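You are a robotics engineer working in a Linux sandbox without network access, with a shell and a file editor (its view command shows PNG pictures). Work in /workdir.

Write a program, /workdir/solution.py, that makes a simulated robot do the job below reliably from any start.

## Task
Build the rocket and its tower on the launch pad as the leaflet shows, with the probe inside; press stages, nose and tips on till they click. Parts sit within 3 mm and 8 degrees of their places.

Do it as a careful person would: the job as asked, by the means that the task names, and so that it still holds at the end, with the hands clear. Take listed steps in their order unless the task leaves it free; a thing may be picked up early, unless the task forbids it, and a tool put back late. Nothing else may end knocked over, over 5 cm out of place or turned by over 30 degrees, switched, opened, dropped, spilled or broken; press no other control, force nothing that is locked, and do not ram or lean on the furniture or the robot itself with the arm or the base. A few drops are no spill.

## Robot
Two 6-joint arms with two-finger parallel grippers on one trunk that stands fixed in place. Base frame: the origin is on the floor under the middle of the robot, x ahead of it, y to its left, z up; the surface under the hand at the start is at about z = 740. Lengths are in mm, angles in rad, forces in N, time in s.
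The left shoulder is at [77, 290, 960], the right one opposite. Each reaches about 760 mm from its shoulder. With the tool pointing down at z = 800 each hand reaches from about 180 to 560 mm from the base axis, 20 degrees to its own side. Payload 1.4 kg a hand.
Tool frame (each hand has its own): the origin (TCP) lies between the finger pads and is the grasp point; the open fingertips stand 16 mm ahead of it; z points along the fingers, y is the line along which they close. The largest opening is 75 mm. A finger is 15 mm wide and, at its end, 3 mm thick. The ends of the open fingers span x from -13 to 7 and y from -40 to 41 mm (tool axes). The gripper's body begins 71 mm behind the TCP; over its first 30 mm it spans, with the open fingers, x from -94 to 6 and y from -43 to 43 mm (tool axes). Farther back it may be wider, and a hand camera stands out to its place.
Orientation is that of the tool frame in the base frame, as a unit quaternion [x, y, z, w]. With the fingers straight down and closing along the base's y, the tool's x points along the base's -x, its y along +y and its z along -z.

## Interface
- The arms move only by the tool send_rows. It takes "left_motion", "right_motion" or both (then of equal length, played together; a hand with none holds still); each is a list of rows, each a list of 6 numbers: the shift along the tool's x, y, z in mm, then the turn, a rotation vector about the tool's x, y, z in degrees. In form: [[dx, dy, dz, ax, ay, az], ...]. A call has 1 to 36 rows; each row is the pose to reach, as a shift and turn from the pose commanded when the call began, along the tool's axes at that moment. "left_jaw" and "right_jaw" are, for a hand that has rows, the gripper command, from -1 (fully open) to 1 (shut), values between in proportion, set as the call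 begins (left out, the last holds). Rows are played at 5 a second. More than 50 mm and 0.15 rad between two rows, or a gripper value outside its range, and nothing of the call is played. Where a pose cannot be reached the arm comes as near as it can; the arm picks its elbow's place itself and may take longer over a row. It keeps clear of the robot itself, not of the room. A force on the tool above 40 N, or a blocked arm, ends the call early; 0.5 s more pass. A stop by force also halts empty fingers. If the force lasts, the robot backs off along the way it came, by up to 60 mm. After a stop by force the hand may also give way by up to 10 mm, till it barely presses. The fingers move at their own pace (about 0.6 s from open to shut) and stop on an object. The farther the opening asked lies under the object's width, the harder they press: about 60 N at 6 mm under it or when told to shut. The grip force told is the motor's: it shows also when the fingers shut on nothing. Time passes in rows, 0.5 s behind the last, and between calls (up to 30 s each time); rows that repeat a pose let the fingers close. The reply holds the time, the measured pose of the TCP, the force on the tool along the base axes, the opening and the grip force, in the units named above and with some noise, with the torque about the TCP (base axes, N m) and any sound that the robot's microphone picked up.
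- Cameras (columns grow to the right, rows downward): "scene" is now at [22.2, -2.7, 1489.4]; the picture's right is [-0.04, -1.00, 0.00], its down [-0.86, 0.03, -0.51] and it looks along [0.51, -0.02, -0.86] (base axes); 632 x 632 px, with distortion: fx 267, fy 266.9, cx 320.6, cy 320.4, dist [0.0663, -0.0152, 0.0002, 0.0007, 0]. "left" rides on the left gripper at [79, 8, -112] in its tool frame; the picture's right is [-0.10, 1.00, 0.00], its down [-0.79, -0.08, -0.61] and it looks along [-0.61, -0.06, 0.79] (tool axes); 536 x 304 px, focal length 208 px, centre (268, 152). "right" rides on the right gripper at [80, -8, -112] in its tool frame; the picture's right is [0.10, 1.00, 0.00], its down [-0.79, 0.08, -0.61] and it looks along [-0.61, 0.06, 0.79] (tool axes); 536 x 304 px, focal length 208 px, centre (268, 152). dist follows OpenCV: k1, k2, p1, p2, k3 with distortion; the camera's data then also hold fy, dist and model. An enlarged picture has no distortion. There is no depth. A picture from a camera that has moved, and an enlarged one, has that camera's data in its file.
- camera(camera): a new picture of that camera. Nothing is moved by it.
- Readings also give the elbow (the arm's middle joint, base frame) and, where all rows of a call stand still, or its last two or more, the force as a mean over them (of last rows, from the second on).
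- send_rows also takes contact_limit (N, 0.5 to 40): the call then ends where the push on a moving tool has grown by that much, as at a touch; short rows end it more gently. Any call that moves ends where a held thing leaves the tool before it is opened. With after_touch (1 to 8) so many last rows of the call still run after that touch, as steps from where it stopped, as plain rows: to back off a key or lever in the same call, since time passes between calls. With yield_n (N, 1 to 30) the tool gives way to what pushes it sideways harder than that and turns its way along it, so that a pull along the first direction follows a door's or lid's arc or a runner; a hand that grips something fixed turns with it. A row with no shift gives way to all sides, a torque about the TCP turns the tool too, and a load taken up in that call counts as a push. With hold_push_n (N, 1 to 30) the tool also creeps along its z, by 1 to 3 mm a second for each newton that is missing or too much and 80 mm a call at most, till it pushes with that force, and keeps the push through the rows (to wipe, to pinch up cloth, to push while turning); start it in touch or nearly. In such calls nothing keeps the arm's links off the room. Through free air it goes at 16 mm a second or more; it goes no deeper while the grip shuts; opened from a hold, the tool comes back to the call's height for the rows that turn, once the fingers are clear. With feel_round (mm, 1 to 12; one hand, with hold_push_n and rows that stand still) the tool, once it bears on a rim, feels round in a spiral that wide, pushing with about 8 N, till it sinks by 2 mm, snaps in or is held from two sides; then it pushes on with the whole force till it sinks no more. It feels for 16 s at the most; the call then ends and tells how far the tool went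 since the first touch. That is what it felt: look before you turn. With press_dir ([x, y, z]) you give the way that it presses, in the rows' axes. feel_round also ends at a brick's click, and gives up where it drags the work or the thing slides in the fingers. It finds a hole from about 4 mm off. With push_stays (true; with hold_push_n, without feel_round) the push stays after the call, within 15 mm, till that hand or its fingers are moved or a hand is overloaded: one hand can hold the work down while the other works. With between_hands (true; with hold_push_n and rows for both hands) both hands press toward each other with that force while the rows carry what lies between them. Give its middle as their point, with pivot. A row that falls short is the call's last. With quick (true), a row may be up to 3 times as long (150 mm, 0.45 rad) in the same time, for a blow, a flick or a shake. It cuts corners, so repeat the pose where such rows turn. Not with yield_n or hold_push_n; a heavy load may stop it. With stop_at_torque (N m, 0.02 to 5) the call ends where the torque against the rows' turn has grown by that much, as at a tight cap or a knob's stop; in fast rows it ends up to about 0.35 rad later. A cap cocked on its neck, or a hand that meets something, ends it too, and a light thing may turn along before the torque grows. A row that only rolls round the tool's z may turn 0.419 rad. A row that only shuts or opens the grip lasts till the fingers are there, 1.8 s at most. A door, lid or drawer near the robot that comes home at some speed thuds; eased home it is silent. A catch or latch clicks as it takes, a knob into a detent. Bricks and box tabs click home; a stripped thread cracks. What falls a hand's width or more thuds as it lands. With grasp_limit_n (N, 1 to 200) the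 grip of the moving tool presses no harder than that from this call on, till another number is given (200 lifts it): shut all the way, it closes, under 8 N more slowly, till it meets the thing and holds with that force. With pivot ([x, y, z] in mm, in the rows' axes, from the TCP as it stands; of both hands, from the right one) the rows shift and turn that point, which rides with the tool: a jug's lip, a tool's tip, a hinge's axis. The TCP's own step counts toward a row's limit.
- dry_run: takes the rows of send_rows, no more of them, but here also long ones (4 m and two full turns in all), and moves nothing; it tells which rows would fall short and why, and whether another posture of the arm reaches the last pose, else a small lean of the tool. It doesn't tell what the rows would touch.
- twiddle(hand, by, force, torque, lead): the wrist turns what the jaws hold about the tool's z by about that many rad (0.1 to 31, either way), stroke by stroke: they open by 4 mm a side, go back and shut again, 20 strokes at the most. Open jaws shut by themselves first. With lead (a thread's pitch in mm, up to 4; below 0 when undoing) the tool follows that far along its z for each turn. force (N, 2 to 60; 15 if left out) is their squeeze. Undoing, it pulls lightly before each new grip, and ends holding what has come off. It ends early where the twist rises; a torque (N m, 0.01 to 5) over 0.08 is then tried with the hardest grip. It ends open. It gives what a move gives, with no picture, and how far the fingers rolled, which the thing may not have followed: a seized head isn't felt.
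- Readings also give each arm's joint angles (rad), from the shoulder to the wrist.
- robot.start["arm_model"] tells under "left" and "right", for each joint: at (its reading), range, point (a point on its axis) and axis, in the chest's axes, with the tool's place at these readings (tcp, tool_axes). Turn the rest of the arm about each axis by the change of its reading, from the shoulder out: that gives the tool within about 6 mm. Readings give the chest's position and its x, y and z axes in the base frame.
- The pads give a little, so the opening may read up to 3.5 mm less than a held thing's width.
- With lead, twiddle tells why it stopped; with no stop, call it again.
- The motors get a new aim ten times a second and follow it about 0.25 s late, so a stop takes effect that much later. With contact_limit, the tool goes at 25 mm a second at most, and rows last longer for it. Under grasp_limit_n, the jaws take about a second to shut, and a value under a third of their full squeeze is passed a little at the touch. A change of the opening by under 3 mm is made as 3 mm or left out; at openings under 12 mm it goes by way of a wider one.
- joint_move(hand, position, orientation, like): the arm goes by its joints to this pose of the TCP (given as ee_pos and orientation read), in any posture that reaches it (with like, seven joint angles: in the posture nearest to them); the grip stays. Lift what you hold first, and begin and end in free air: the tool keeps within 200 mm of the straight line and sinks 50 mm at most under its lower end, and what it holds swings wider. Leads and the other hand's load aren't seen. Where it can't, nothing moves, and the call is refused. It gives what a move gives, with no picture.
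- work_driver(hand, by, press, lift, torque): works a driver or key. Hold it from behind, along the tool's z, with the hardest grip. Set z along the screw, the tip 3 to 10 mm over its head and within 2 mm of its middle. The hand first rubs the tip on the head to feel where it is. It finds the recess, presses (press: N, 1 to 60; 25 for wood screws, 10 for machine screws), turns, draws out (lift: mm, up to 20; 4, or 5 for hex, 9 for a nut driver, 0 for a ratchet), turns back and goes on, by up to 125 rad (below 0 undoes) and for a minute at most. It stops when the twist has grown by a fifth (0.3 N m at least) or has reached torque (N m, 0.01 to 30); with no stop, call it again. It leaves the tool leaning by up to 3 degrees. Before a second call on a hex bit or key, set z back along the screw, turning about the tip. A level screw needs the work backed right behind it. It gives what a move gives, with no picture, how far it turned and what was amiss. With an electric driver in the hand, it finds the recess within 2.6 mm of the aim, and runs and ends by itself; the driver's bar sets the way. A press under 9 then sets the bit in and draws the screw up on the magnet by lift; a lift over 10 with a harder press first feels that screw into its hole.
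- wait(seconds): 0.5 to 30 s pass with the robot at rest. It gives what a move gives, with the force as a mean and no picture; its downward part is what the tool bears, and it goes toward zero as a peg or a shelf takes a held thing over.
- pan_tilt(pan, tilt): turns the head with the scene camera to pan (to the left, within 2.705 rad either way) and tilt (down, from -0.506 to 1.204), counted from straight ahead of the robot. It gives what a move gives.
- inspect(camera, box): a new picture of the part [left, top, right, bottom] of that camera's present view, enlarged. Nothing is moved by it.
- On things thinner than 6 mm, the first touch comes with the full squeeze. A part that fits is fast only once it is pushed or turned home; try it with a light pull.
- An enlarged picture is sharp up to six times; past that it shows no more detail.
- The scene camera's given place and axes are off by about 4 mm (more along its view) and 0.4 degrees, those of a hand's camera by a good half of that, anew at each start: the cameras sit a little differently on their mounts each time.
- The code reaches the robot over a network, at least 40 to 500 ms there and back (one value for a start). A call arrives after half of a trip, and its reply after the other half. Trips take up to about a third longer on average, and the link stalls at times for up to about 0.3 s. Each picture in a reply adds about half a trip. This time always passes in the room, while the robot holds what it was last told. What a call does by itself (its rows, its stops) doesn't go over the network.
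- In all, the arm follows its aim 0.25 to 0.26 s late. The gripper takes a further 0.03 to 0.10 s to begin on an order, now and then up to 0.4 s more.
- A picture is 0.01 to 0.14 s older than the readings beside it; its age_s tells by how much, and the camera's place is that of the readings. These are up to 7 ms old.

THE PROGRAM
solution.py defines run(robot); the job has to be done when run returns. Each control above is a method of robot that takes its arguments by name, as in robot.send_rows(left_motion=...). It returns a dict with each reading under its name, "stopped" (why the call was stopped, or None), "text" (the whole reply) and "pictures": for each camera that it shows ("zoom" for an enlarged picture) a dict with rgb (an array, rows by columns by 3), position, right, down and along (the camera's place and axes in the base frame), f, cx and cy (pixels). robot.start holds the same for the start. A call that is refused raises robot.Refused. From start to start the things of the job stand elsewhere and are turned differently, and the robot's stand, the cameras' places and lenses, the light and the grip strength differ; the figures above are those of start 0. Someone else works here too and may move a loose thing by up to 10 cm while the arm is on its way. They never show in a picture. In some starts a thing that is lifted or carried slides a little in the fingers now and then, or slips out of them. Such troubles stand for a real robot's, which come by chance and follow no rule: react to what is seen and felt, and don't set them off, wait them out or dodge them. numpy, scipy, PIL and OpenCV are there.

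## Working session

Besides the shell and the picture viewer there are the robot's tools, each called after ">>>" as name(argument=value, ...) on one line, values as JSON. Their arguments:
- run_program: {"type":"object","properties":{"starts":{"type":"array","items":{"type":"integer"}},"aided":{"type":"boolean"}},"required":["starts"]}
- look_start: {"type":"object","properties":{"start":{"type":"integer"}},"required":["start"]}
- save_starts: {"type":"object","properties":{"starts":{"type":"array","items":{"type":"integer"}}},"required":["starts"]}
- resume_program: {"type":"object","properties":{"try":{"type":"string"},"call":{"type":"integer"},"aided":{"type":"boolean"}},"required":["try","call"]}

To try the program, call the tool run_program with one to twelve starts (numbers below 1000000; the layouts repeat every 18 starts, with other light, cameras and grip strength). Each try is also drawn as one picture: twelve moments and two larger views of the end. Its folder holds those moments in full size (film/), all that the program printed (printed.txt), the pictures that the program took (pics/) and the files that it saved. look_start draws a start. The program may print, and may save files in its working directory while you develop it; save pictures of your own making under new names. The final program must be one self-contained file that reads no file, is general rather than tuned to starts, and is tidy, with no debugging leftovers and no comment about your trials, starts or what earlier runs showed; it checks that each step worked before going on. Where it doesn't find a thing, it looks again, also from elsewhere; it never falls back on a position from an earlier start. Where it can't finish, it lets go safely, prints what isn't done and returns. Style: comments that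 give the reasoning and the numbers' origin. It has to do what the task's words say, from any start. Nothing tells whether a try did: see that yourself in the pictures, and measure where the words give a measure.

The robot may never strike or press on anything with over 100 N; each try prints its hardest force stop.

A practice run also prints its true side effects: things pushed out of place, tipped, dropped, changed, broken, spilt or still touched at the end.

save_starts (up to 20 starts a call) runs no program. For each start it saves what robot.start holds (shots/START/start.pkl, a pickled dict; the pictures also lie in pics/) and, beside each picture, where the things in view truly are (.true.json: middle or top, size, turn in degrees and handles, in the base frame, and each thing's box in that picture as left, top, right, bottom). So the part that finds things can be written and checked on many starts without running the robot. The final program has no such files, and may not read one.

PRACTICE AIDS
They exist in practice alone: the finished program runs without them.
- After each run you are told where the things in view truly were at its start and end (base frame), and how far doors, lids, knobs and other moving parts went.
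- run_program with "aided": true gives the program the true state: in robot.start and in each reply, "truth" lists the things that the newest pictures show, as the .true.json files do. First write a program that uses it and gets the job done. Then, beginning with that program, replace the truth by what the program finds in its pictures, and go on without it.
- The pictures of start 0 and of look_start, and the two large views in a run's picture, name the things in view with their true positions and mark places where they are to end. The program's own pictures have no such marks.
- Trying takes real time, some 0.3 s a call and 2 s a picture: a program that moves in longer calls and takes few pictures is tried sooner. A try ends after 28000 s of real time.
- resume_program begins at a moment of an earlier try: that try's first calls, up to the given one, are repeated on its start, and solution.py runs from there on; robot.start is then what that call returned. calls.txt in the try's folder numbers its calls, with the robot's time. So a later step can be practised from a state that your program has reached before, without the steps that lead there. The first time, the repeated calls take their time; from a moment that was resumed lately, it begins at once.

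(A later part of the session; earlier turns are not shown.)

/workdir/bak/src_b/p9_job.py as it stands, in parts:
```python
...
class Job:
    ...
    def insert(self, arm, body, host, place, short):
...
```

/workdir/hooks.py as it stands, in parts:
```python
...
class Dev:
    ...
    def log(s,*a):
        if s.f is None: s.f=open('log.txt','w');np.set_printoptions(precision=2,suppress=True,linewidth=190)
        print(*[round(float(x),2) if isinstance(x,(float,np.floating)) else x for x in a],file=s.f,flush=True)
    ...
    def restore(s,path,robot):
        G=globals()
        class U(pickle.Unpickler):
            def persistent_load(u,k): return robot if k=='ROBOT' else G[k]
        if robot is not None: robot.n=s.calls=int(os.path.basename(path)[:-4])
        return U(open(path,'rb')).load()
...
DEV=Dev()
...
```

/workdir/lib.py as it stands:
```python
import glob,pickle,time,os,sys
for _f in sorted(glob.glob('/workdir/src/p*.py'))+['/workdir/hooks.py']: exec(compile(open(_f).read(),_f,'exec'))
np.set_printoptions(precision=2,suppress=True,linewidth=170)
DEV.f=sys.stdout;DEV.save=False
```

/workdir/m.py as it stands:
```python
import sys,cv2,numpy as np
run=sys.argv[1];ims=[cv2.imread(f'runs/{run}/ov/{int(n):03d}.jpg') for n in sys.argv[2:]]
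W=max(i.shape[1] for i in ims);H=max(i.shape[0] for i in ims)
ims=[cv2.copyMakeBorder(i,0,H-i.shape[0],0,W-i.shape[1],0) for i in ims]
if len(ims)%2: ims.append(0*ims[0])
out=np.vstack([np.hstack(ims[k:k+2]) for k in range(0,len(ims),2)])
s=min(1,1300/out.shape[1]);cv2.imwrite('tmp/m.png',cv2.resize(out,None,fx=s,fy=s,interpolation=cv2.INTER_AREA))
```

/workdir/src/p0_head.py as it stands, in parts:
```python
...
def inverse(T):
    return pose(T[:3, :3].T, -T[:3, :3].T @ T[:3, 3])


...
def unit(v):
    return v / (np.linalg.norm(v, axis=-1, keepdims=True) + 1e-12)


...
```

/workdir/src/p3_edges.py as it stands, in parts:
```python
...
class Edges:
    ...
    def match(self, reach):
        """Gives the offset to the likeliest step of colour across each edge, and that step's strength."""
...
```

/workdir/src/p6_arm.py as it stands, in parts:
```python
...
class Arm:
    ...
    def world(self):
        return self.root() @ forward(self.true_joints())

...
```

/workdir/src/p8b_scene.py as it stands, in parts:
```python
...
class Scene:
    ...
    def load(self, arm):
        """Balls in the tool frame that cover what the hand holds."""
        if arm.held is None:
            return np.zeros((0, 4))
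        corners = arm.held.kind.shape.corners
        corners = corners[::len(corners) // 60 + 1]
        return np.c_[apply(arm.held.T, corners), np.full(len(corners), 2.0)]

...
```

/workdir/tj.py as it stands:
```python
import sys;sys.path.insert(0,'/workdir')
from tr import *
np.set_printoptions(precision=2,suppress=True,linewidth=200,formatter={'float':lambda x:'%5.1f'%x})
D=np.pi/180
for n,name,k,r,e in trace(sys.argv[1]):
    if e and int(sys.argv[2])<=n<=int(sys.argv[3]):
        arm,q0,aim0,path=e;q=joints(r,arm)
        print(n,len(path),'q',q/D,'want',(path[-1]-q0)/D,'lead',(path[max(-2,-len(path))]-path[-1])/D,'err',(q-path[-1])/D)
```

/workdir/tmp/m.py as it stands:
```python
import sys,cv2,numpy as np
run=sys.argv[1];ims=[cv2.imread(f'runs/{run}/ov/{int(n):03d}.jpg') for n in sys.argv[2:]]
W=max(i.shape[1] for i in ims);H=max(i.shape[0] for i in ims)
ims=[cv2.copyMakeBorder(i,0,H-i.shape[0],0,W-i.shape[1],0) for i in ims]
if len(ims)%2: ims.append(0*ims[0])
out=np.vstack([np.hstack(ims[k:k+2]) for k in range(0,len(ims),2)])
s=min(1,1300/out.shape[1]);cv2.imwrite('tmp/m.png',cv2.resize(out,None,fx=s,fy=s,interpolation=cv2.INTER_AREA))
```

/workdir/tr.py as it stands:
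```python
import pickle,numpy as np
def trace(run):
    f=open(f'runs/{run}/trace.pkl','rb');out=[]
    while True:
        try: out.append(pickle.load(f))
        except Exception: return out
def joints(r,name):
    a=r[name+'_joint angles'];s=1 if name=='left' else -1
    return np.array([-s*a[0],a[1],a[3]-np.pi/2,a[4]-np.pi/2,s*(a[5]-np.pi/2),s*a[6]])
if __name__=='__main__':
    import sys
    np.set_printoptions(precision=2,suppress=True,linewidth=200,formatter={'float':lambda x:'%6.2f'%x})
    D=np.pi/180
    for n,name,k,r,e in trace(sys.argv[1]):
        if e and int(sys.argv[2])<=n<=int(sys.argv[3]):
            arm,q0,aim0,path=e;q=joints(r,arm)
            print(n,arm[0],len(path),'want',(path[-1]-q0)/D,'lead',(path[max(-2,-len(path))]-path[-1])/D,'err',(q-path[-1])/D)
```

```bash
cd /workdir; sed -n 628,660p runs/036_start65/log.txt | grep -v "pic orient"| cut -c1-200; python3 tj.py 036_start65 460 492 | cut -c1-230
```

```text
== step 9 pick tip left cost 4.46 lean 38 at [434.  56. 761.] seat short 0 t 825 call 449
    travel 42 [49 68 65 62 60 59 58 58 59 59 61 63 66 71 75 79 84 90 96 84 47]
      pic 125 padd:221/0.59/1.1 rackk:268/0.95/1.0 finn:58/0.83/0.3 finn:17/0.75/0.0 taill:110/0.85/0.2 boosr:105/0.94/0.2 boosr:25/0.84/0.0 boosr:39/0.84/0.1 boosr:47/0.91/0.2 tipp:40/0.97/0.3 tipp:2
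      pic 126 tipp:75/0.77/1.0
  gripped 22.9 after 2 [-0.45 -0.13 -0.1   1.6  -0.88 -0.98]
      pic 127 tipp:69/0.80/0.4
  lifted True [ 0.14 -0.18 -0.11 -0.13 -0.21 -0.12] 22.9
== step 9 deliver tip left cost 3.77 lean 37 at [589.   7. 841.] seat short 0 t 835 call 460
    travel 44 [ 55  71  89 116 150 174 174 174 174 169 160 150 141 131 120 110  99  88  76  64  51  37]
      pic 128 padd:27/0.30/0.2 finn:31/0.81/0.6 finn:30/0.96/0.4 finn:39/0.92/0.3 finn:46/0.75/0.2 taill:259/0.87/1.2 boosr:36/0.73/0.2 boosr:65/0.95/0.3 boosr:132/0.81/0.8 boosr:110/0.92/0.8 tipp:27/
      pic 129 padd:28/0.25/0.0 finn:45/0.40/0.2 finn:43/0.29/0.1 finn:74/0.74/0.1 finn:51/0.03/0.0 taill:403/0.63/1.0 boosr:27/0.08/0.0 boosr:193/0.97/0.7 boosr:224/0.89/0.8 boosr:92/0.72/0.3 tipp:75/
    hover [-0.6  -0.39 -0.2   0.87 -1.56] 3.87 False
      pic 130 padd:14/0.00/0.0 finn:30/0.76/0.7 finn:69/0.68/0.3 finn:53/0.67/0.8 taill:333/0.63/0.4 boosr:64/0.72/0.6 boosr:167/0.45/0.4 boosr:186/0.54/0.8 tipp:71/0.90/0.2
    hover [-0.64 -0.35 -0.17  1.19 -1.79] 3.49 True
    hover [ 0.16 -0.16 -0.92 -0.39 -0.37] 5.1 False
    hover [ 0.39 -0.32 -1.3  -0.42  0.13] 4.82 False
      pic 131 padd:13/0.00/0.0 finn:34/0.82/0.6 finn:13/0.26/0.1 finn:70/0.74/0.3 finn:51/0.66/0.8 taill:344/0.64/0.7 boosr:59/0.78/0.6 boosr:168/0.63/0.5 boosr:198/0.76/1.1 tipp:74/0.92/0.1
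    hover [ 0.37 -0.29 -1.23 -0.02  0.33] 4.82 True
    landed [ 0.05 -0.13  5.88] [-0.28  0.46  1.23] F [0.3, -0.1, 1.2]
    slide 4 [-0.55 -0.12  5.15] [-0.21  0.39  1.27] F [-0.2, -0.4, 2.9]
    slide 6 [ 1.1  -0.17  4.35] [-0.4  -0.07  1.28] F [2.0, 1.5, 7.3]
    slide 8 [ 2.15 -1.16  4.29] [-0.47 -0.6   1.21] F [0.4, 0.1, 10.6]
    slide 11 [ 3.54 -0.88  3.31] [-0.65 -0.92  1.33] F [-1.6, 2.0, 14.1]
      pic 132 finn:19/0.87/0.5 finn:64/0.60/0.3 finn:53/0.67/0.7 taill:284/0.52/0.3 boosr:54/0.95/0.6 boosr:156/0.59/0.4 boosr:184/0.34/0.1 tipp:64/0.85/0.1
    slid [ 6.25 -3.46  5.26] [-1.24 -1.44  1.3 ] F [0.0, -1.1, 4.2]
      pic 133 padd:369/0.89/1.2 finn:91/0.75/0.1 finn:62/0.49/0.1 finn:65/0.36/0.1 taill:491/0.88/0.8 boosr:147/0.84/0.5 boosr:113/0.83/0.6 boosr:83/0.56/0.3 boosr:145/0.75/0.5
461 18 q [-27.4  61.5 -49.3 -46.8  -0.2  -0.6] want [  5.2  28.6 -73.7  45.6  -3.4  -5.0] lead [  0.1   1.5  -1.5  -1.1  -0.9  -0.7] err [ -0.3  -1.0   0.4  -1.1  -0.1   0.0]
464 6 q [-27.6  63.2 -47.1 -48.8   0.4  -0.6] want [ -0.4   1.3   2.4  -2.3   0.2   0.0] lead [ -0.0   1.8   0.7  -0.9   1.1   0.0] err [  0.2   0.3  -0.3   0.2   0.3  -0.0]
466 3 q [-27.7  63.0 -46.6 -49.7   0.4   0.4] want [ -0.3   0.0   0.0  -0.5   0.0   1.1] lead [  0.3   0.0   0.0  -1.0   0.0   0.6] err [  0.2  -0.2   0.5  -0.4   0.0  -0.1]
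467 3 q [-27.7  63.1 -46.9 -49.5   0.4   0.8] want [ -0.3   0.0   0.0   0.0   0.0   0.5] lead [  0.3   0.0   0.0   0.0   0.0   0.6] err [  0.3   0.1  -0.3   0.2  -0.0  -0.0]
469 5 q [-27.7  64.0 -47.4 -49.3   0.4   0.8] want [ -0.3   0.7   0.0   0.0   0.0   0.0] lead [  0.3   1.6   0.0   0.0   0.0   0.0] err [  0.3   0.1  -0.5   0.2  -0.0   0.0]
470 8 q [-27.7  63.7 -46.5 -49.8   0.5   0.8] want [  0.0   2.0   2.1   0.3   0.1  -0.0] lead [  0.0   0.0   0.0   0.0   0.0   0.0] err [  0.0  -2.3  -1.3  -0.8   0.1   0.0]
471 5 q [-27.6  63.4 -45.6 -50.9   0.5   0.7] want [  0.0   2.9   2.6   1.1   0.1  -0.0] lead [  0.0   0.0   0.0   0.0   0.0   0.0] err [  0.0  -3.2  -1.7  -2.2  -0.1  -0.1]
472 5 q [-27.6  63.2 -44.8 -52.0   0.7   0.7] want [  0.0   3.8   3.1   2.0   0.1  -0.0] lead [  0.0   0.0   0.0   0.0   0.0   0.0] err [ -0.0  -4.1  -2.3  -3.1   0.0  -0.0]
473 6 q [-27.6  63.0 -44.1 -52.9   0.7   0.7] want [  0.0   5.2   3.9   3.3   0.1  -0.0] lead [  0.0   0.0   0.0   0.0   0.0   0.0] err [  0.0  -5.4  -3.3  -4.2  -0.1   0.1]
474 15 q [-27.6  63.4 -44.9 -53.1   0.6   0.8] want [  0.0   0.7   0.4   0.6   0.0  -0.0] lead [  0.0   0.0   0.0   0.0   0.0   0.0] err [ -0.0  -0.3  -1.2  -0.8  -0.2   0.1]
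476 5 q [-27.5  63.0 -45.8 -51.5   0.5   0.8] want [  0.2  -0.2  -1.2   1.4  -0.1   0.0] lead [ -0.3  -2.1  -1.7   1.3   0.0   0.0] err [ -0.1  -0.1   0.3   0.3   0.0   0.0]
479 4 q [-27.7  63.5 -47.4 -48.6  -0.1  -0.5] want [ -0.3   0.9  -3.2   3.9  -0.4  -1.4] lead [  0.0   1.6  -1.8   1.1  -0.9  -0.7] err [  0.1  -0.4   1.7  -1.0  -0.2   0.0]
482 3 q [-27.7  63.1 -46.6 -49.0  -0.1  -0.5] want [ -0.3  -0.3   0.0   0.0   0.0   0.0] lead [  0.3  -2.0   0.0   0.0   0.0   0.0] err [  0.3  -0.1   0.7  -0.4   0.0  -0.0]
483 4 q [-27.7  62.8 -46.3 -49.7  -0.1  -1.5] want [ -0.3  -0.2   0.0  -0.8   0.0  -1.0] lead [  0.3  -2.0   0.0  -0.9   0.0  -0.7] err [  0.3  -0.2   0.3   0.1   0.0  -0.1]
484 3 q [-27.8  63.1 -46.9 -49.6  -0.1  -1.0] want [ -0.3   0.0   0.0  -0.4   0.0   0.5] lead [  0.3   0.0   0.0  -0.9   0.0   0.6] err [  0.2   0.3  -0.7   0.5   0.0   0.1]
487 3 q [-27.8  63.1 -46.9 -49.6   0.3  -0.6] want [ -0.3   0.0   0.0   0.0   0.3   0.5] lead [  0.3   0.0   0.0   0.0   0.9   0.6] err [  0.2  -0.0  -0.0   0.0   0.1  -0.1]
490 5 q [-27.8  63.6 -46.7 -49.8   0.2  -0.6] want [ -0.3   0.8   0.0   0.0   0.0   0.0] lead [  0.3   1.8   0.0   0.0   0.0   0.0] err [  0.2  -0.3   0.2  -0.2  -0.1   0.0]
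491 8 q [-27.7  63.1 -45.0 -51.7   0.3  -0.7] want [  0.0   1.9   2.4   0.2   0.1  -0.0] lead [  0.0   0.0   0.0   0.0   0.0   0.0] err [  0.1  -2.4  -0.7  -2.1  -0.0  -0.1]
492 5 q [-27.7  62.9 -44.4 -52.4   0.3  -0.7] want [  0.0   2.8   2.9   1.0   0.1   0.0] lead [  0.0   0.0   0.0   0.0   0.0   0.0] err [  0.0  -3.0  -2.3  -1.7  -0.1   0.0]
```

```bash
cd /workdir; sed -n 661,725p runs/036_start65/log.txt | grep -v "pic orient"| sed 's/padd.*taill/../' | cut -c1-170 | head -48; cat tmp/t44.py | head -12; cat > tmp/t52.py <<'E'
import sys;sys.path.insert(0,'/workdir')
from tr import *
run,a,b,name,x,y=sys.argv[1:7]
for n,nm,k,r,e in trace(run):
    if int(a)<=n<=int(b) and 'truth' in r and nm in('camera','inspect'):
        print(n,k.get('camera'),[(t['name'][-4:],[int(v) for v in t['centre']],t['tilt']) for t in r['truth'] if any(s in t['name'] for s in name.split(',')) and abs(t['centre'][0]-float(x))<32 and abs(t['centre'][1]-float(y))<32])
E
python3 tmp/t52.py 036_start65 460 540 booster 593 14
```

```text
      pic 134 ..:331/0.65/0.6 boosr:60/0.86/0.5 boosr:164/0.90/0.9 boosr:198/0.41/0.3 tipp:73/0.90/0.2
    hover [ 0.04 -0.37  0.14  2.43  0.32] 2.01 False
      pic 135 ..:479/0.88/0.5 boosr:146/0.85/0.4 boosr:112/0.84/0.4 boosr:63/0.53/0.2 boosr:145/0.75/0.4
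      pic 136 ..:333/0.65/0.4 boosr:66/0.83/0.5 boosr:164/0.71/0.5 boosr:168/0.18/0.2 tipp:72/0.85/0.3
    hover [ 0.09 -0.26  0.07  2.67 -0.34] 1.36 True
    hover [ 0.09 -0.19  0.09  2.99 -0.57] 1.57 False
    hover [-0.25  0.46  0.87  1.04 -1.02] 4.66 False
    hover [0.06 0.49 0.46 0.13 0.38] 4.86 False
      pic 137 ..:480/0.89/0.5 boosr:146/0.86/0.3 boosr:113/0.84/0.4 boosr:71/0.61/0.2 boosr:145/0.73/0.2
      pic 138 ..:347/0.67/0.7 boosr:59/0.89/0.5 boosr:167/0.75/0.5 boosr:199/0.25/0.3 tipp:73/0.83/0.3
    hover [0.18 0.66 0.49 0.22 0.53] 5.1 True
    hover [ 0.1   0.7  -0.03 -0.13 -0.21] 5.2 False
      pic 139 ..:481/0.90/0.4 boosr:146/0.87/0.2 boosr:113/0.85/0.3 boosr:73/0.67/0.2 boosr:146/0.74/0.2
      pic 140 ..:337/0.64/0.8 boosr:61/0.89/0.2 boosr:167/0.76/0.5 boosr:198/0.57/0.1 tipp:73/0.84/0.2
    hover [ 0.1   0.8   0.02  0.03 -0.14] 5.13 True
    landed [-0.09 -0.25  7.14] [-0.16 -0.8  -0.05] F [1.5, 0.2, 0.6]
    slide 4 [ 1.76 -1.35  6.16] [-0.4  -1.58 -0.17] F [1.8, -1.5, 5.1]
    slide 6 [ 2.4  -1.    4.99] [-0.5  -1.73 -0.07] F [2.4, -0.2, 7.4]
    slide 8 [ 4.25 -1.57  4.49] [-0.64 -2.27 -0.13] F [-1.6, 0.7, 10.1]
    slide 11 [ 5.55 -2.68  3.56] [-0.89 -2.8  -0.09] F [-1.8, 0.5, 13.3]
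      pic 141 ..:475/0.90/0.3 boosr:146/0.85/0.2 boosr:108/0.82/0.3 boosr:61/0.19/0.0 boosr:146/0.73/0.2
      pic 142 finn:19/0.81/0.3 finn:65/0.74/0.2 finn:47/0.78/0.4 taill:281/0.55/0.4 boosr:50/0.98/0.4 boosr:155/0.97/1.1 boosr:189/0.38/0.3 tipp:63/0.82/0.2
    slid [ 7.75 -4.03  5.59] [-1.42 -3.13 -0.02] F [2.0, -1.7, 4.1]
      pic 143 ..:484/0.87/0.4 boosr:146/0.84/0.2 boosr:111/0.82/0.3 boosr:76/0.28/0.1 boosr:145/0.74/0.1
      pic 144 ..:332/0.70/0.3 boosr:60/0.86/0.4 boosr:162/0.92/1.0 boosr:203/0.36/0.2 tipp:73/0.89/0.1
    hover [ 0.31  0.27  0.04 -1.57  1.69] 18.52 False
      pic 145 ..:523/0.86/0.4 boosr:146/0.86/0.2 boosr:113/0.81/0.3 boosr:115/0.39/0.2 boosr:145/0.75/0.1
      pic 146 ..:386/0.81/1.0 boosr:42/1.00/0.2 boosr:181/0.99/0.8 boosr:229/0.06/0.1 boosr:42/0.73/0.1 tipp:75/0.89/0.2
    hover [ 0.31  0.26  0.06 -0.74  1.28] 16.76 True
    hover [ 0.12  0.47  0.46 -1.16  1.73] 18.07 False
    hover [ 0.12  0.38 -0.12 -1.29  0.75] 16.12 False
    hover [-0.02  0.15 -0.09 -0.16  0.43] 10.58 False
    hover [ 0.55  1.25 -0.02 -5.17  3.45] 15.9 False
    hover [ 0.32  1.45  0.32 -5.8   2.81] 15.98 False
    hover [ 0.24  0.93  0.05 -3.16  2.2 ] 7.92 False
    hover [ 0.13  1.06  0.26 -2.94  1.4 ] 8.64 False
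    hover [ 0.56  1.84  0.27 -7.    3.37] 15.87 False
    hover [ 0.57  1.28 -0.19 -3.64  2.33] 6.75 False
    hover [ 0.56  1.52  0.06 -2.15  1.32] 5.67 False
    hover [ 0.46  1.54  0.19  0.01 -0.06] -0.19 False
    hover [ 1.13  2.81  0.18 -3.13  1.97] 15.82 False
    hover [  1.52   3.88   0.43 -10.85   5.42] 24.87 False
    hover [ 1.39  2.88 -0.03 -9.21  5.18] 16.71 False
    hover [ 0.39  1.54  0.23  0.18 -0.7 ] -5.96 False
    hover [ 0.66  2.05  0.17  1.39 -0.77] 15.79 False
    landed [19.09 -9.79 15.53] [-2.91 -6.35 -0.04] F [3.1, -0.4, 1.0]
    slide 4 [16.13 -8.02 -6.01] [-1.77 -4.2  -0.17] F [-1.4, -0.4, 2.0]
      pic 147 ..:481/0.87/0.3 boosr:146/0.84/0.1 boosr:93/0.79/0.2 boosr:80/0.16/0.0 boosr:145/0.76/0.1
import pickle,sys,numpy as np
def load(run):
    f=open(f'/workdir/runs/{run}/trace.pkl','rb');out=[]
    while True:
        try: out.append(pickle.load(f))
        except EOFError: return out
if __name__=='__main__':
    tr=load(sys.argv[1]);last={}
    for n,name,k,r,e in tr:
        for t in r.get('truth',[]): last[t['name']]=(n,t)
    for k,(n,t) in last.items(): print(n,{a:b for a,b in t.items() if a in('name','centre','tilt','yaw','turn','middle')})
    print(t)
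460 left [('ster', [593, 14, 790], 0)]
462 left [('ster', [593, 14, 790], 0)]
463 left [('ster', [593, 14, 790], 0)]
465 left [('ster', [593, 14, 790], 0)]
468 left [('ster', [593, 14, 790], 0)]
475 left [('ster', [595, 13, 791], 5)]
477 scene [('ster', [595, 14, 796], 2)]
478 left [('ster', [595, 14, 796], 2)]
480 scene [('ster', [591, 15, 793], 4)]
481 left [('ster', [591, 15, 793], 4)]
485 scene [('ster', [593, 14, 797], 1)]
486 left [('ster', [593, 14, 796], 1)]
488 scene [('ster', [593, 14, 796], 1)]
489 left [('ster', [593, 14, 796], 1)]
496 scene [('ster', [596, 12, 791], 7)]
497 left [('ster', [596, 12, 791], 7)]
499 scene [('ster', [595, 13, 797], 4)]
500 left [('ster', [595, 13, 797], 4)]
502 scene [('ster', [592, 13, 809], 7)]
503 left [('ster', [592, 13, 809], 7)]
524 scene [('ster', [603, 37, 765], 90)]
525 left [('ster', [603, 37, 765], 90)]
528 scene [('ster', [604, 36, 765], 90)]
529 left [('ster', [604, 36, 765], 90)]
534 scene [('ster', [604, 36, 765], 90)]
535 left [('ster', [604, 36, 765], 90)]
537 scene [('ster', [604, 36, 765], 90)]
538 left [('ster', [604, 36, 765], 90)]
```

```bash
cd /workdir; cat > tmp/t53.py <<'E'
import sys,re,glob,numpy as np,collections
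S=collections.defaultdict(list)
for run in sys.argv[1:]:
  for f in sorted(glob.glob(f'runs/{run}*/log.txt')):
    kind=None
    for l in open(f):
        m=re.match(r'== step (\d+) (\w+) (.*?) (left|right) ',l)
        if m: kind=m[3];k=0
        m=re.match(r' +(slid|landed|press \d+) \[(.*?)\] \[(.*?)\]',l)
        if m:
            v=np.array(m[2].split(),float)
            if m[1]=='slid': k+=1;S[kind].append((k,np.hypot(*v[:2]),v[2],f.split('/')[1][-2:]))
for kind,v in S.items():
    a=np.array([x[:3] for x in v]);print(kind,len(a),'retries',[(x[3],x[0]) for x in v if x[0]>1][:14],'side pct',np.percentile(a[:,1],[50,90,100]).round(1),'level',np.percentile(a[:,2],[0,10,50,90,100]).round(1))
    if kind=='tip': print([ (x[3],round(x[1],1),round(x[2],1)) for x in v if x[1]>3.5 or x[2]>6.2])
E
python3 tmp/t53.py 029 036
```

```text
tail 16 retries [('65', 2), ('65', 3)] side pct [0.9 2.  2.2] level [ 0.2  0.3  0.4  4.2 14.5]
fin 64 retries [('38', 2), ('49', 2), ('53', 2), ('54', 2), ('54', 3), ('60', 2), ('65', 2), ('65', 2)] side pct [1.3 2.1 5.5] level [-1.  -0.3  1.  14.9 39.6]
booster 56 retries [] side pct [0.4 0.7 1.2] level [-0.3  0.2  0.4  0.8  1.4]
tip 57 retries [('47', 2), ('65', 2), ('65', 3), ('65', 4)] side pct [ 1.6  5.6 13. ] level [-14.5   0.7   5.    6.1   6.6]
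[('38', np.float64(6.7), np.float64(3.8)), ('41', np.float64(4.0), np.float64(5.1)), ('47', np.float64(7.3), np.float64(6.6)), ('47', np.float64(6.1), np.float64(6.3)), ('49', np.float64(3.7), np.float64(6.1)), ('49', np.float64(4.1), np.float64(6.1)), ('53', np.float64(4.0), np.float64(4.3)), ('53', np.float64(4.6), np.float64(5.1)), ('54', np.float64(5.3), np.float64(5.4)), ('60', np.float64(4.7), np.float64(4.2)), ('65', np.float64(7.1), np.float64(5.3)), ('65', np.float64(8.7), np.float64(5.6)), ('65', np.float64(13.0), np.float64(-14.5)), ('65', np.float64(4.6), np.float64(-6.0)), ('66', np.float64(4.7), np.float64(4.9)), ('66', np.float64(4.5), np.float64(5.2)), ('66', np.float64(4.8), np.float64(6.3))]
lower tank 13 retries [] side pct [0.6 1.1 1.1] level [0.4 0.4 0.9 1.1 1.5]
collar 13 retries [] side pct [0.4 1.3 1.4] level [0.8 0.8 1.1 1.5 2.3]
upper tank 13 retries [] side pct [0.7 0.9 1.3] level [0.6 0.7 1.2 1.5 1.5]
probe 13 retries [] side pct [1.  1.8 2.5] level [-1.2 -0.7  0.2  1.   1.4]
nose 12 retries [] side pct [0.7 0.9 1.2] level [1.  1.7 2.  2.2 2.2]
tower 14 retries [('54', 2), ('60', 2)] side pct [0.8 1.4 2. ] level [0.5 0.6 1.2 2.1 2.3]
tower arm 21 retries [('41', 2), ('41', 3), ('59', 2), ('59', 2)] side pct [2.  5.9 8.8] level [-0.1  0.3  1.3 14.8 15. ]
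```

```bash
cd /workdir; n=$(grep -n "SETBACK" runs/036_start58/log.txt | head -1 | cut -d: -f1); sed -n $((n-6)),$((n+52))p runs/036_start58/log.txt | grep -v -E "pic orient|travel"| cut -c1-190; grep -n -B3 -A1 "40 N\|force on" runs/036_start58/log.txt | cut -c1-160 | head; grep -A22 "== straighten" runs/036_start58/log.txt | grep -E "==|hand at" | cut -c1-120
```

```text
      pic 18 padd:69/0.54/0.9 rackk:336/0.39/0.6 finn:72/0.54/0.6 finn:72/0.49/0.3 finn:91/0.39/0.5 finn:82/0.34/0.7 boosr:112/0.80/1.1 tipp:26/0.69/0.7 tipp:17/1.00/0.2 collr:51/0.77/0.7 up
      pic err tower arm [-10.8    3.39   0.22] tilt 0.0 0
      pic 19 rackk:292/0.39/1.8 finn:136/0.36/1.2
      pic err fin [-5.58  1.66 -0.51] tilt 0.18 0
!! SETBACK the fin is not where it was
      pic 20 padd:161/0.74/0.3 rackk:234/0.60/0.2 finn:57/0.86/0.3 finn:50/0.92/0.2 finn:64/0.66/0.4 finn:57/0.66/0.7 boosr:113/0.95/0.4 boosr:31/0.71/0.3 tipp:22/0.95/0.2 tipp:17/0.88/0.2 l
      pic err tower arm [-10.88   3.34   0.22] tilt 0.0 0
== step 1 pick fin right cost 3.74 lean 0 at [ 209. -114.  778.] seat short 0 t 203 call 63
      pic 21 padd:29/0.37/0.5 rackk:317/0.62/0.9 finn:72/0.96/0.4 finn:91/0.96/0.4 finn:84/0.82/0.7 finn:69/0.53/0.4 boosr:82/0.95/0.4 tipp:27/0.93/0.4 collr:25/0.64/0.3 uppek:99/0.96/0.4 no
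      pic err tower arm [-11.04   3.3    0.22] tilt 0.0 0
      pic 22 rackk:345/0.18/1.1 finn:132/0.26/0.8
      pic err fin [-7.49  1.87 -0.52] tilt 0.35 0
!! SETBACK the fin is not between the fingers
      pic 23 padd:37/0.45/0.7 rackk:313/0.65/0.7 finn:75/0.92/0.3 finn:95/0.84/0.4 finn:84/1.00/0.6 finn:77/0.75/0.3 boosr:108/0.91/0.5 tipp:27/0.85/0.2 collr:39/0.98/0.4 uppek:113/0.95/0.3 
      pic err tower arm [-11.08   3.23   0.22] tilt 0.0 0
== step 1 pick fin right cost 4.73 lean 0 at [210. -78. 777.] seat short 0 t 211 call 69
      pic 24 padd:53/0.49/0.6 rackk:334/0.70/0.6 finn:83/0.89/0.3 finn:74/0.89/0.1 finn:88/0.82/0.3 finn:84/0.75/0.1 boosr:102/0.99/0.2 tipp:27/0.96/0.2 tipp:17/0.94/0.2 collr:52/0.99/0.6 up
      pic 25 rackk:281/0.23/0.3 finn:131/0.18/0.2
      pic err fin [-6.54  1.4  -0.54] tilt 0.81 0
!! SETBACK the fin is not between the fingers
      pic 26 padd:62/0.47/0.2 rackk:346/0.72/0.4 finn:83/0.94/0.5 finn:75/0.91/0.4 finn:92/0.78/0.2 finn:85/0.84/0.3 boosr:113/1.00/0.2 tipp:27/0.96/0.1 tipp:17/0.88/0.2 collr:51/1.00/0.8 up
      pic err tower arm [-11.18   3.2    0.23] tilt 0.0 0
== step 1 pick fin right cost 4.89 lean 0 at [ 214. -150.  778.] seat short 0 t 219 call 75
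      pic 27 padd:22/0.51/0.4 rackk:318/0.68/0.4 finn:89/0.87/0.3 finn:84/0.99/0.3 finn:75/0.89/0.4 finn:68/1.00/0.4 boosr:47/1.00/0.1 boosr:24/0.75/0.1 tipp:27/1.00/0.3 tipp:12/0.67/0.1 upp
      pic err tower arm [-11.21   3.15   0.23] tilt 0.0 0
      pic 28 rackk:369/0.17/1.3 finn:132/0.44/0.7
      pic err fin [-7.58  2.37 -0.5 ] tilt 0.05 0
  gripped 3.1 after 1 [-0.08  0.52 -0.03 -0.17 -0.04 -0.26]
      pic 29 finn:79/0.95/1.3
      pic err fin [-6.98  2.1  -0.57] tilt 1.92 0
  lifted True [-0.1  -1.6   0.02  0.11  0.57  0.07] 3.0
== step 1 deliver fin right cost 2.91 lean -1 at [ 438. -119.  804.] seat short 0 t 227 call 83
      pic 30 padd:200/0.95/0.9 taill:464/0.82/1.0 boosr:109/0.83/1.1 tipp:22/0.64/0.4 lowek:85/0.94/0.3 tower:166/0.48/1.4 towem:134/0.79/0.7 finn:54/1.00/0.1
      pic err fin [-7.31  0.43 -0.25] tilt 0.45 1
      pic 31 padd:343/0.94/0.8 taill:413/0.80/0.8 finn:78/0.92/0.2
      pic err fin [-7.13  0.55 -0.13] tilt 0.49 1
    hover [ 0.17 -0.72 -0.43  1.06 -0.87] 5.83 False
      pic 32 padd:305/0.96/0.5 taill:406/0.70/1.1 finn:77/0.94/0.3
      pic err fin [-6.95  0.53 -0.25] tilt 0.61 1
    hover [ 0.18 -0.69 -0.39  1.11 -1.11] 5.77 True
    hover [ 0.7  -0.31  0.14 -0.32 -0.05] 5.71 False
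      pic 33 padd:306/0.91/1.6 taill:400/0.79/1.1 finn:77/0.95/0.1
      pic err fin [-6.99  0.33 -0.37] tilt 0.63 1
    hover [ 0.71 -0.39  0.14  0.01  0.01] 5.51 True
    landed [-0.17 -0.49 37.83] [-0.74  0.55 -0.25] F [-2.5, -1.3, 0.4]
    slide 4 [ 1.78  0.27 32.75] [-0.62  0.01 -0.2 ] F [-0.2, -0.8, 1.6]
673-    press 24 [-2.78 -2.28 -1.32] [0.12 0.37 2.75] F [-1.6, -0.7, 24.7]
674-    press 28 [-4.67 -2.21 -4.84] [-0.03  0.91  2.91] F [-1.2, 0.8, 27.4]
675-    !! heard: snap
676:    !! stopped in row 4 (right hand): the force on the tool passed its limit at 40 N (the readings are from after the stop); the commanded pose is now the m
677-    press 33 [ 0.51  0.14 -0.01] [ 0.61 -0.19  2.89] F [-0.7, -0.3, 2.6]
== straighten left 10.3 [ 0.97  0.   -0.26]
   hand at [-51.44  -3.1  100.03]
   hand at [-6.81 -2.97 99.99]
   hand at [-7.06 -2.06 99.24]
   hand at [-6.57 16.01 95.96]
   hand at [-3.46  5.52 96.57]
== last look: tower off 4.85 [([410.0, -31.0, 830.0], 2), ([409.0, -60.0, 898.0], 6)] [ 402.65 -119.3   739.99]
== straighten left 10.34 [ 0.97  0.   -0.26]
   hand at [-50.84  -3.64  99.36]
   hand at [-7.43 -1.32 98.83]
   hand at [-6.51 -0.28 97.24]
   hand at [-6.5  15.14 95.99]
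   hand at [-3.57  5.25 97.11]
== last look: tower off 0.6 [([410.0, -29.0, 830.0], 0), ([410.0, -56.0, 898.0], 5)] [ 402.6  -119.3   739.99]
```

```bash
cd /workdir; python3 m.py 036_start58 21 22 25 28; sed -n 1,200p runs/036_start58/log.txt | grep -n -E "pic (1[0-9]|2[0-2]) |orient|found rack" | cut -c1-150 | tail -22
```

```text
85:      pic orient 240 0.99 [-0.01 -0.05  0.08 -0.26 -0.46 -0.42]
86:      pic 16 padd:241/1.00/0.4 taill:799/0.86/0.2
89:      pic 17 padd:450/0.89/1.2 taill:849/0.87/0.7
94:      pic orient 1123 0.54 [-0.01  0.01  0.26 -0.32 -0.52 -0.01]
95:      pic 18 padd:69/0.54/0.9 rackk:336/0.39/0.6 finn:72/0.54/0.6 finn:72/0.49/0.3 finn:91/0.39/0.5 finn:82/0.34/0.7 boosr:112/0.80/1.1 tipp:26/0.6
97:      pic 19 rackk:292/0.39/1.8 finn:136/0.36/1.2
100:      pic 20 padd:161/0.74/0.3 rackk:234/0.60/0.2 finn:57/0.86/0.3 finn:50/0.92/0.2 finn:64/0.66/0.4 finn:57/0.66/0.7 boosr:113/0.95/0.4 boosr:31/
104:      pic orient 939 0.76 [ 0.05 -0.02  0.14 -0.28 -0.41 -0.19]
105:      pic 21 padd:29/0.37/0.5 rackk:317/0.62/0.9 finn:72/0.96/0.4 finn:91/0.96/0.4 finn:84/0.82/0.7 finn:69/0.53/0.4 boosr:82/0.95/0.4 tipp:27/0.9
107:      pic 22 rackk:345/0.18/1.1 finn:132/0.26/0.8
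114:      pic orient 1026 0.82 [-0.04  0.03  0.1   0.3   0.01  0.08]
123:      pic orient 992 0.84 [ 0.07 -0.03  0.05 -0.25 -0.01 -0.28]
134:      pic orient 1196 0.64 [-0.14  0.03 -0.01  0.29  0.38  0.12]
137:      pic orient 760 0.82 [ 0.05 -0.01  0.04 -0.01  0.19  0.13]
141:      pic orient 715 0.81 [ 0.09 -0.01  0.01 -0.35  0.28  0.14]
146:      pic orient 701 0.76 [-0.08 -0.02  0.    0.02  0.08  0.07]
161:      pic orient 520 0.48 [-0.32  0.14  0.06  0.47  0.65  0.78]
171:      pic orient 688 0.85 [ 0.01  0.03  0.03 -0.04  0.66  0.34]
181:      pic orient 1410 0.92 [ 0.09  0.09 -0.17 -0.18 -0.16  0.17]
184:      pic orient 667 0.96 [ 0.01 -0.02 -0.07  0.31  0.    0.06]
188:      pic orient 597 0.93 [ 0.02  0.02 -0.03  0.06 -0.1   0.05]
193:      pic orient 579 0.92 [ 0.    0.02 -0.01  0.07 -0.03  0.15]
```

View /workdir/tmp/m.png

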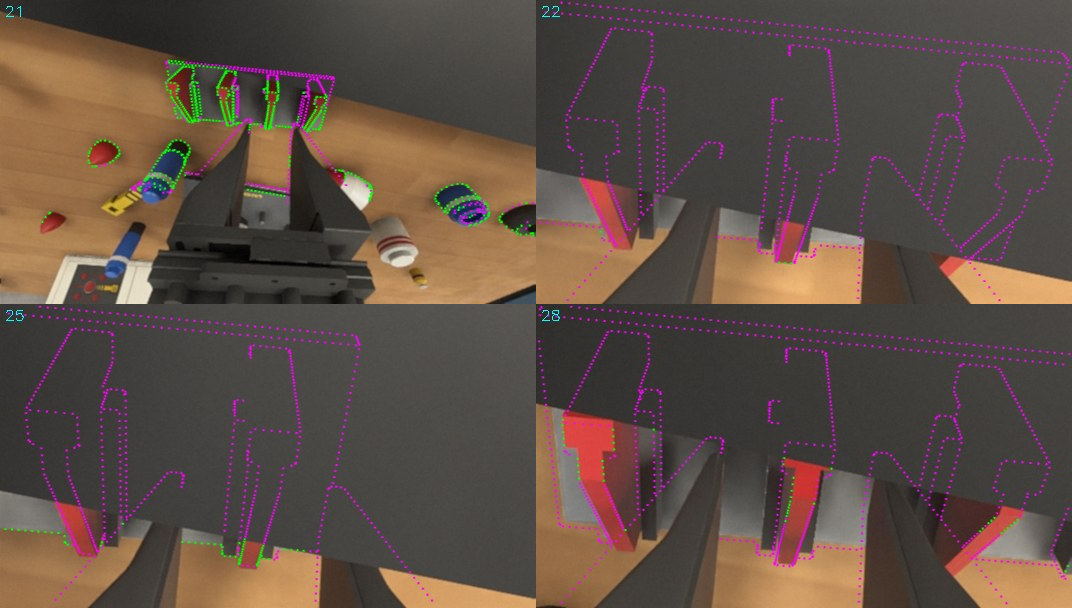

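```bash
cd /workdir; ls runs/036_start58/pics | sed -n 60,66p; cat > tmp/t54.py <<'E'
import sys;sys.path.insert(0,'/workdir')
from lib import *
import json
f=open('runs/036_start58/scenes2.pkl','rb');S={}
while True:
    try: d=pickle.load(f);S[d['n']]=d
    except EOFError: break
js=sorted(p for p in glob.glob('runs/036_start58/pics/*.json') if 'true' not in p)
print(len(js),js[:3],S[21]['pic'])
rows=[]
for n,pts in ((21,[(20,0),(535,145)]),(22,[(0,167),(535,282)]),(25,[(0,187),(400,262)]),(28,[(0,102),(535,217)])):
    d=S[n];j=json.load(open(js[d['pic']]));print(n,js[d['pic']],{k:v for k,v in j.items() if k in('f','cx','cy','position','focal_px','centre')} ,d['cam'][:3,3])
    T=d['cam']
    for u,v in pts:
        r=T[:3,:3]@[(u-j['cx'])/j['f'],(v-j['cy'])/j['f'],1]
        nrm=unit(np.array([r[2],-r[0]]));rows.append([*nrm,nrm@T[[0,2],3]])
rows=np.array(rows);x=np.linalg.lstsq(rows[:,:2],rows[:,2],rcond=None)[0];print(x,rows[:,:2]@x-rows[:,2])
E
OMP_NUM_THREADS=1 python3 tmp/t54.py 2>&1 | cut -c1-250; sed -n 1,60p src/p3_edges.py | grep -n "class\|def " ; grep -n "class Edges" -A48 src/p3_edges.py
```

```text
069_zoom.png
073_right.json
073_right.png
074_zoom.json
074_zoom.png
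076_right.json
076_right.png
256 ['runs/036_start58/pics/000_left.json', 'runs/036_start58/pics/000_right.json', 'runs/036_start58/pics/000_scene.json'] 30
21 runs/036_start58/pics/073_right.json {'position': [117.1, -94.2, 924.6], 'f': 208.3, 'cx': 268.0, 'cy': 152.0} [ 131.86 -133.87  929.59]
22 runs/036_start58/pics/074_zoom.json {'position': [117.1, -94.2, 924.6], 'f': 772.1, 'cx': 238.3, 'cy': 400.4} [ 132.32 -135.7   890.71]
25 runs/036_start58/pics/081_zoom.json {'position': [130.5, -130.7, 893.0], 'f': 734.5, 'cx': 246.8, 'cy': 257.8} [134.02 -99.71 890.34]
28 runs/036_start58/pics/088_zoom.json {'position': [130.2, -94.0, 893.0], 'f': 711.1, 'cx': 242.4, 'cy': 280.0} [ 135.11 -169.92  890.29]
[145.84 870.36] [ 0.84  5.12 -4.07 -4.32  1.78  1.77 -0.49 -0.53]
6:class Picture:
9:    def __init__(self, data):
21:    def lens(self):
24:    def pixels(self, points):
28:    def rays(self, pixels):
31:    def inside(self, pixels, margin=0):
34:    def sample(self, pixels, blur=0.6):
42:def cast(things, eye, rays):
60:def summit(s, values, k):
66:class Edges:
67-    """The edge points of things[wanted] that show in a picture, each with the change of colour
68-    that is expected across it. Rays cast just to both sides of a point tell both."""
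69-
70-    def __init__(self, picture, camera, things, wanted, spacing=3.0):
71-        eye, to_camera = camera[:3, 3], inverse(camera)
72-        found = [(np.zeros((0, 3)),) * 2 + (np.zeros(0, int),) * 2]
73-        for i in wanted:
74-            shape, T = things[i]
75-            centre = apply(to_camera @ T, shape.centre)
76-            reach = 2 * picture.f * shape.radius / max(centre[2] - shape.radius, 1)
77-            if centre[2] > -shape.radius and picture.inside(picture.pixels(centre), -reach):
78-                points, along = shape.edges(apply(inverse(T), eye))
79-                every = int(spacing * np.linalg.norm(centre) / picture.f / EDGE_STEP) + 1
80-                index = np.arange(0, len(points), every)
81-                found.append((points[index], along[index], np.full(len(index), i), index))
82-        self.picture = picture
83-        self.points, self.along, self.owner, self.index = (np.concatenate(part) for part in zip(*found))
84-        self.place(camera, [T for _, T in things])
85-        self.keep((self.seen[:, 2] > 25) & picture.inside(self.pixel, 2))
86-
87-        distance = np.linalg.norm(self.seen, axis=1)
88-        aside = np.maximum(1.2, 0.3 * picture.f / distance)[:, None] * self.normal
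89-        rays = picture.rays(np.vstack([self.pixel - aside, self.pixel + aside])) @ camera[:3, :3].T
90-        depth, which, colour, rgb = (a.reshape(2, len(distance), *a.shape[1:]) for a in cast(things, eye, rays))
91-        slack = 1.0 + 7.0 * distance / picture.f + 0.02 * distance
92-        own = (which == self.owner) & (np.abs(depth - distance) < slack)
93-        # Either side may be lit more or less than expected, so a change of hue counts more than one of brightness.
94-        values, vectors = np.linalg.eigh(np.eye(3) + np.einsum('kni,knj->nij', rgb, rgb) / 85 ** 2)
95-        self.whiten = vectors / np.sqrt(values)[:, None]
96-        self.contrast = np.einsum('nc,ncd->nd', rgb[1] - rgb[0], self.whiten)
97-        # How surely each would show: a crease between faces of one colour is lost in the hand's shadow.
98-        self.clear = np.minimum(np.linalg.norm(self.contrast, axis=1), 50) * np.where(colour[0] == colour[1], 0.25, 1)
99-        self.outward = own[0] * 1.0 - own[1]
100-        self.keep(own.any(0) & (depth > distance - slack).all(0) & (colour > GLINT).all(0)
101-                  & (np.linalg.norm(rgb[1] - rgb[0], axis=1) > 20))
102-
103-    def keep(self, mask):
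104-        for name, value in list(vars(self).items()):
105-            if isinstance(value, np.ndarray):
106-                setattr(self, name, value[mask])
107-
108-    def place(self, camera, poses):
109-        """Projects the points for these poses of the camera and the things."""
110-        T = (inverse(camera) @ np.array(poses))[self.owner]
111-        self.seen = np.einsum('nij,nj->ni', T[:, :3, :3], self.points) + T[:, :3, 3]
112-        ahead = self.seen + 0.1 * np.einsum('nij,nj->ni', T[:, :3, :3], self.along)
113-        self.pixel = self.picture.pixels(self.seen)
114-        self.normal = unit(self.picture.pixels(ahead) - self.pixel)[:, ::-1] * [-1, 1]
```

```bash
cd /workdir; sed -i "s/js\[d\['pic'\]\]/js[d['pic']+3]/g" tmp/t54.py; OMP_NUM_THREADS=1 python3 tmp/t54.py 2>&1 | cut -c1-250; python3 - <<'E'
import sys;sys.path.insert(0,'/workdir')
from lib import *
job=DEV.restore('runs/036_start58/ck/75.pkl',None)
print([ (a.shoulder.world()@inverse(a.base))@[150,-130,865,1] for a in job.arms])
E
```

```text
256 ['runs/036_start58/pics/000_left.json', 'runs/036_start58/pics/000_right.json', 'runs/036_start58/pics/000_scene.json'] 30
21 runs/036_start58/pics/079_right.json {'position': [130.3, -129.2, 932.5], 'f': 208.3, 'cx': 268.0, 'cy': 152.0} [ 131.86 -133.87  929.59]
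22 runs/036_start58/pics/081_zoom.json {'position': [130.5, -130.7, 893.0], 'f': 734.5, 'cx': 246.8, 'cy': 257.8} [ 132.32 -135.7   890.71]
25 runs/036_start58/pics/088_zoom.json {'position': [130.2, -94.0, 893.0], 'f': 711.1, 'cx': 242.4, 'cy': 280.0} [134.02 -99.71 890.34]
28 runs/036_start58/pics/095_zoom.json {'position': [134.4, -166.1, 891.6], 'f': 739.3, 'cx': 248.5, 'cy': 249.6} [ 135.11 -169.92  890.29]
[150.2  864.76] [-2.03  2.71 -0.47 -0.21  0.47  0.37 -0.48 -0.38]
[array([ 146.82, -127.83,  865.41,    1.  ]), array([ 158.77, -125.13,  860.58,    1.  ])]
```

```bash
cd /workdir; n=$(grep -n "SETBACK" runs/036_start57/log.txt | head -1 | cut -d: -f1); sed -n $((n-30)),$((n+22))p runs/036_start57/log.txt | grep -E "==|hover|SETB|slid"| cut -c1-150; python3 tj.py 036_start57 $(sed -n 1,${n}p runs/036_start57/log.txt | grep "==" | tail -1 | awk '{print $NF+2, $NF+16}') | cut -c1-230
```

```text
== step 13 deliver lower tank left cost 2.83 lean 37 at [503. -66. 852.] seat short 0 t 1000 call 495
    hover [-0.74 -0.53  0.34  2.11 -0.67] 3.17 False
    hover [-0.72 -0.62  0.31  2.02 -0.84] 3.13 True
    hover [ 0.45 -0.13 -2.81 -0.15 -1.6 ] 3.77 False
    hover [ 1.13 -0.3  -3.49  0.67  0.05] 3.73 False
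    hover [ 0.49 -0.64 -1.75  1.39 -0.04] 3.66 False
    hover [ 0.75 -0.08 -3.25 -0.49 -0.9 ] 4.15 False
    hover [ 0.95 -0.36 -3.17  0.73 -0.46] 2.93 False
    hover [ 1.09 -0.04 -1.87 -1.02  2.42] 3.23 False
    hover [-0.57 -0.28  0.39  0.2  -1.15] 0.71 False
    hover [-0.64 -0.37  0.37 -0.18 -1.39] 2.87 False
    hover [ 0.02 -0.39 -0.54 -0.45  0.52] 10.88 False
    hover [-0.36 -0.5   0.19 -0.73 -0.64] -3.94 False
    hover [-0.45 -0.56  0.14 -1.   -1.31] 8.54 False
    hover [-0.28 -0.78  0.26 -0.33 -1.06] 7.15 False
    hover [ 0.25 -0.97 -0.06  0.34  0.34] -1.62 False
    hover [ 0.16 -1.   -0.09  0.31  0.57] 1.16 False
    hover [-0.21 -1.37 -0.13  3.95 -3.76] 0.85 False
    hover [-0.34 -1.51 -0.11  5.64 -5.18] 7.78 False
!! SETBACK the lower tank does not come over its seat
== step 13 deliver lower tank left cost 3.22 lean 38 at [508. -61. 852.] seat short 0 t 1026 call 519
    hover [-0.52 -0.27  0.14  1.42 -0.34] 0.26 False
    hover [-0.45 -0.43  0.02  1.18 -1.08] 11.63 False
    hover [-0.48  0.61  1.95  0.23 -0.47] -2.47 False
    hover [-0.66  0.59  1.93  1.18 -1.27] 3.85 False
    hover [-0.34  0.43  1.38  0.44 -0.68] 3.13 False
    hover [-0.39  0.63  1.99  1.22 -0.9 ] 1.79 False
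    hover [-0.28  0.74  0.88 -1.26 -0.17] 2.64 False
    hover [-0.17 -0.09 -0.07  0.82 -1.12] 0.92 False
    hover [-0.15  0.07 -0.07  0.58 -1.31] 10.71 False
    hover [ 0.08  0.51  1.59  1.53 -0.88] 6.58 False
    hover [ 0.23  0.81  0.67 -1.29  0.12] 6.72 False
    hover [ 0.2   0.11 -0.54 -0.41 -0.49] 6.28 False
499 4 q [-44.0  56.4 -39.1 -46.1  24.2  38.8] want [  0.4  -0.4   3.9  -4.0   0.2   0.3] lead [ -0.0  -2.2   0.8  -1.4   1.1   0.5] err [ -0.3   0.3  -0.2   0.2   0.0  -0.2]
501 5 q [-43.9  56.4 -39.1 -46.0  25.2  41.9] want [  0.2   0.0   0.0   0.0   1.0   3.2] lead [ -0.2   0.0   0.0   0.0   1.1   0.7] err [ -0.1  -0.0   0.0   0.1   0.1  -0.1]
502 3 q [-43.9  56.4 -39.2 -45.9  25.0  43.0] want [  0.2   0.0   0.0   0.0  -0.1   0.9] lead [ -0.2   0.0   0.0   0.0  -0.9   0.7] err [ -0.2  -0.0  -0.1   0.1  -0.0   0.1]
503 4 q [-43.9  56.4 -39.3 -45.9  24.4  41.1] want [  0.2   0.0   0.0  -0.4  -0.2  -1.8] lead [ -0.2   0.0   0.0  -1.4  -0.9  -0.6] err [ -0.2  -0.0  -0.2   0.4  -0.3  -0.0]
504 4 q [-43.9  56.4 -39.3 -45.9  25.2  42.5] want [  0.2   0.0   0.0   0.0   0.6   1.5] lead [ -0.2   0.0   0.0   0.0   1.1   0.7] err [ -0.2  -0.0  -0.0  -0.0   0.2  -0.1]
505 3 q [-43.9  56.4 -39.1 -45.9  24.9  42.5] want [  0.2   0.0   0.0   0.0  -0.3   0.0] lead [ -0.2   0.0   0.0   0.0  -0.7   0.0] err [ -0.2  -0.1   0.1  -0.0  -0.0   0.0]
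506 4 q [-43.9  56.4 -38.9 -46.9  24.5  41.2] want [  0.2   0.0   0.0  -0.5  -0.3  -1.5] lead [ -0.2   0.0   0.0  -1.6  -0.7  -0.6] err [ -0.2  -0.0   0.2  -0.6  -0.2   0.2]
507 4 q [-43.9  56.4 -38.6 -46.9  24.2  38.4] want [  0.2  -0.2   0.0   0.0  -0.4  -3.0] lead [ -0.2  -2.4   0.0   0.0  -0.7  -0.7] err [ -0.2   0.2   0.3   0.0   0.1   0.2]
508 4 q [-43.9  56.4 -39.0 -46.6  24.2  38.4] want [  0.2  -0.4   0.0   0.0   0.0   0.0] lead [ -0.2  -2.6   0.0   0.0   0.0   0.0] err [ -0.2   0.4  -0.4   0.3   0.0  -0.0]
509 4 q [-43.9  55.9 -39.5 -46.3  24.2  39.6] want [  0.2  -0.2   0.0   0.0   0.0   1.2] lead [ -0.2  -2.8   0.0   0.0   0.0   0.8] err [ -0.3  -0.3  -0.6   0.3   0.0  -0.0]
510 3 q [-43.8  57.3 -39.5 -46.3  24.0  38.7] want [  0.2   0.6   0.0   0.0  -0.2  -0.8] lead [ -0.2   1.6   0.0   0.0  -0.7  -0.8] err [ -0.1   0.8  -0.0  -0.0  -0.0  -0.1]
511 5 q [-43.8  56.2 -39.7 -46.1  24.0  38.7] want [  0.2  -0.9   0.0   0.0   0.0   0.0] lead [ -0.2  -2.7   0.0   0.0   0.0   0.0] err [ -0.2  -0.2  -0.2   0.2   0.0  -0.0]
```

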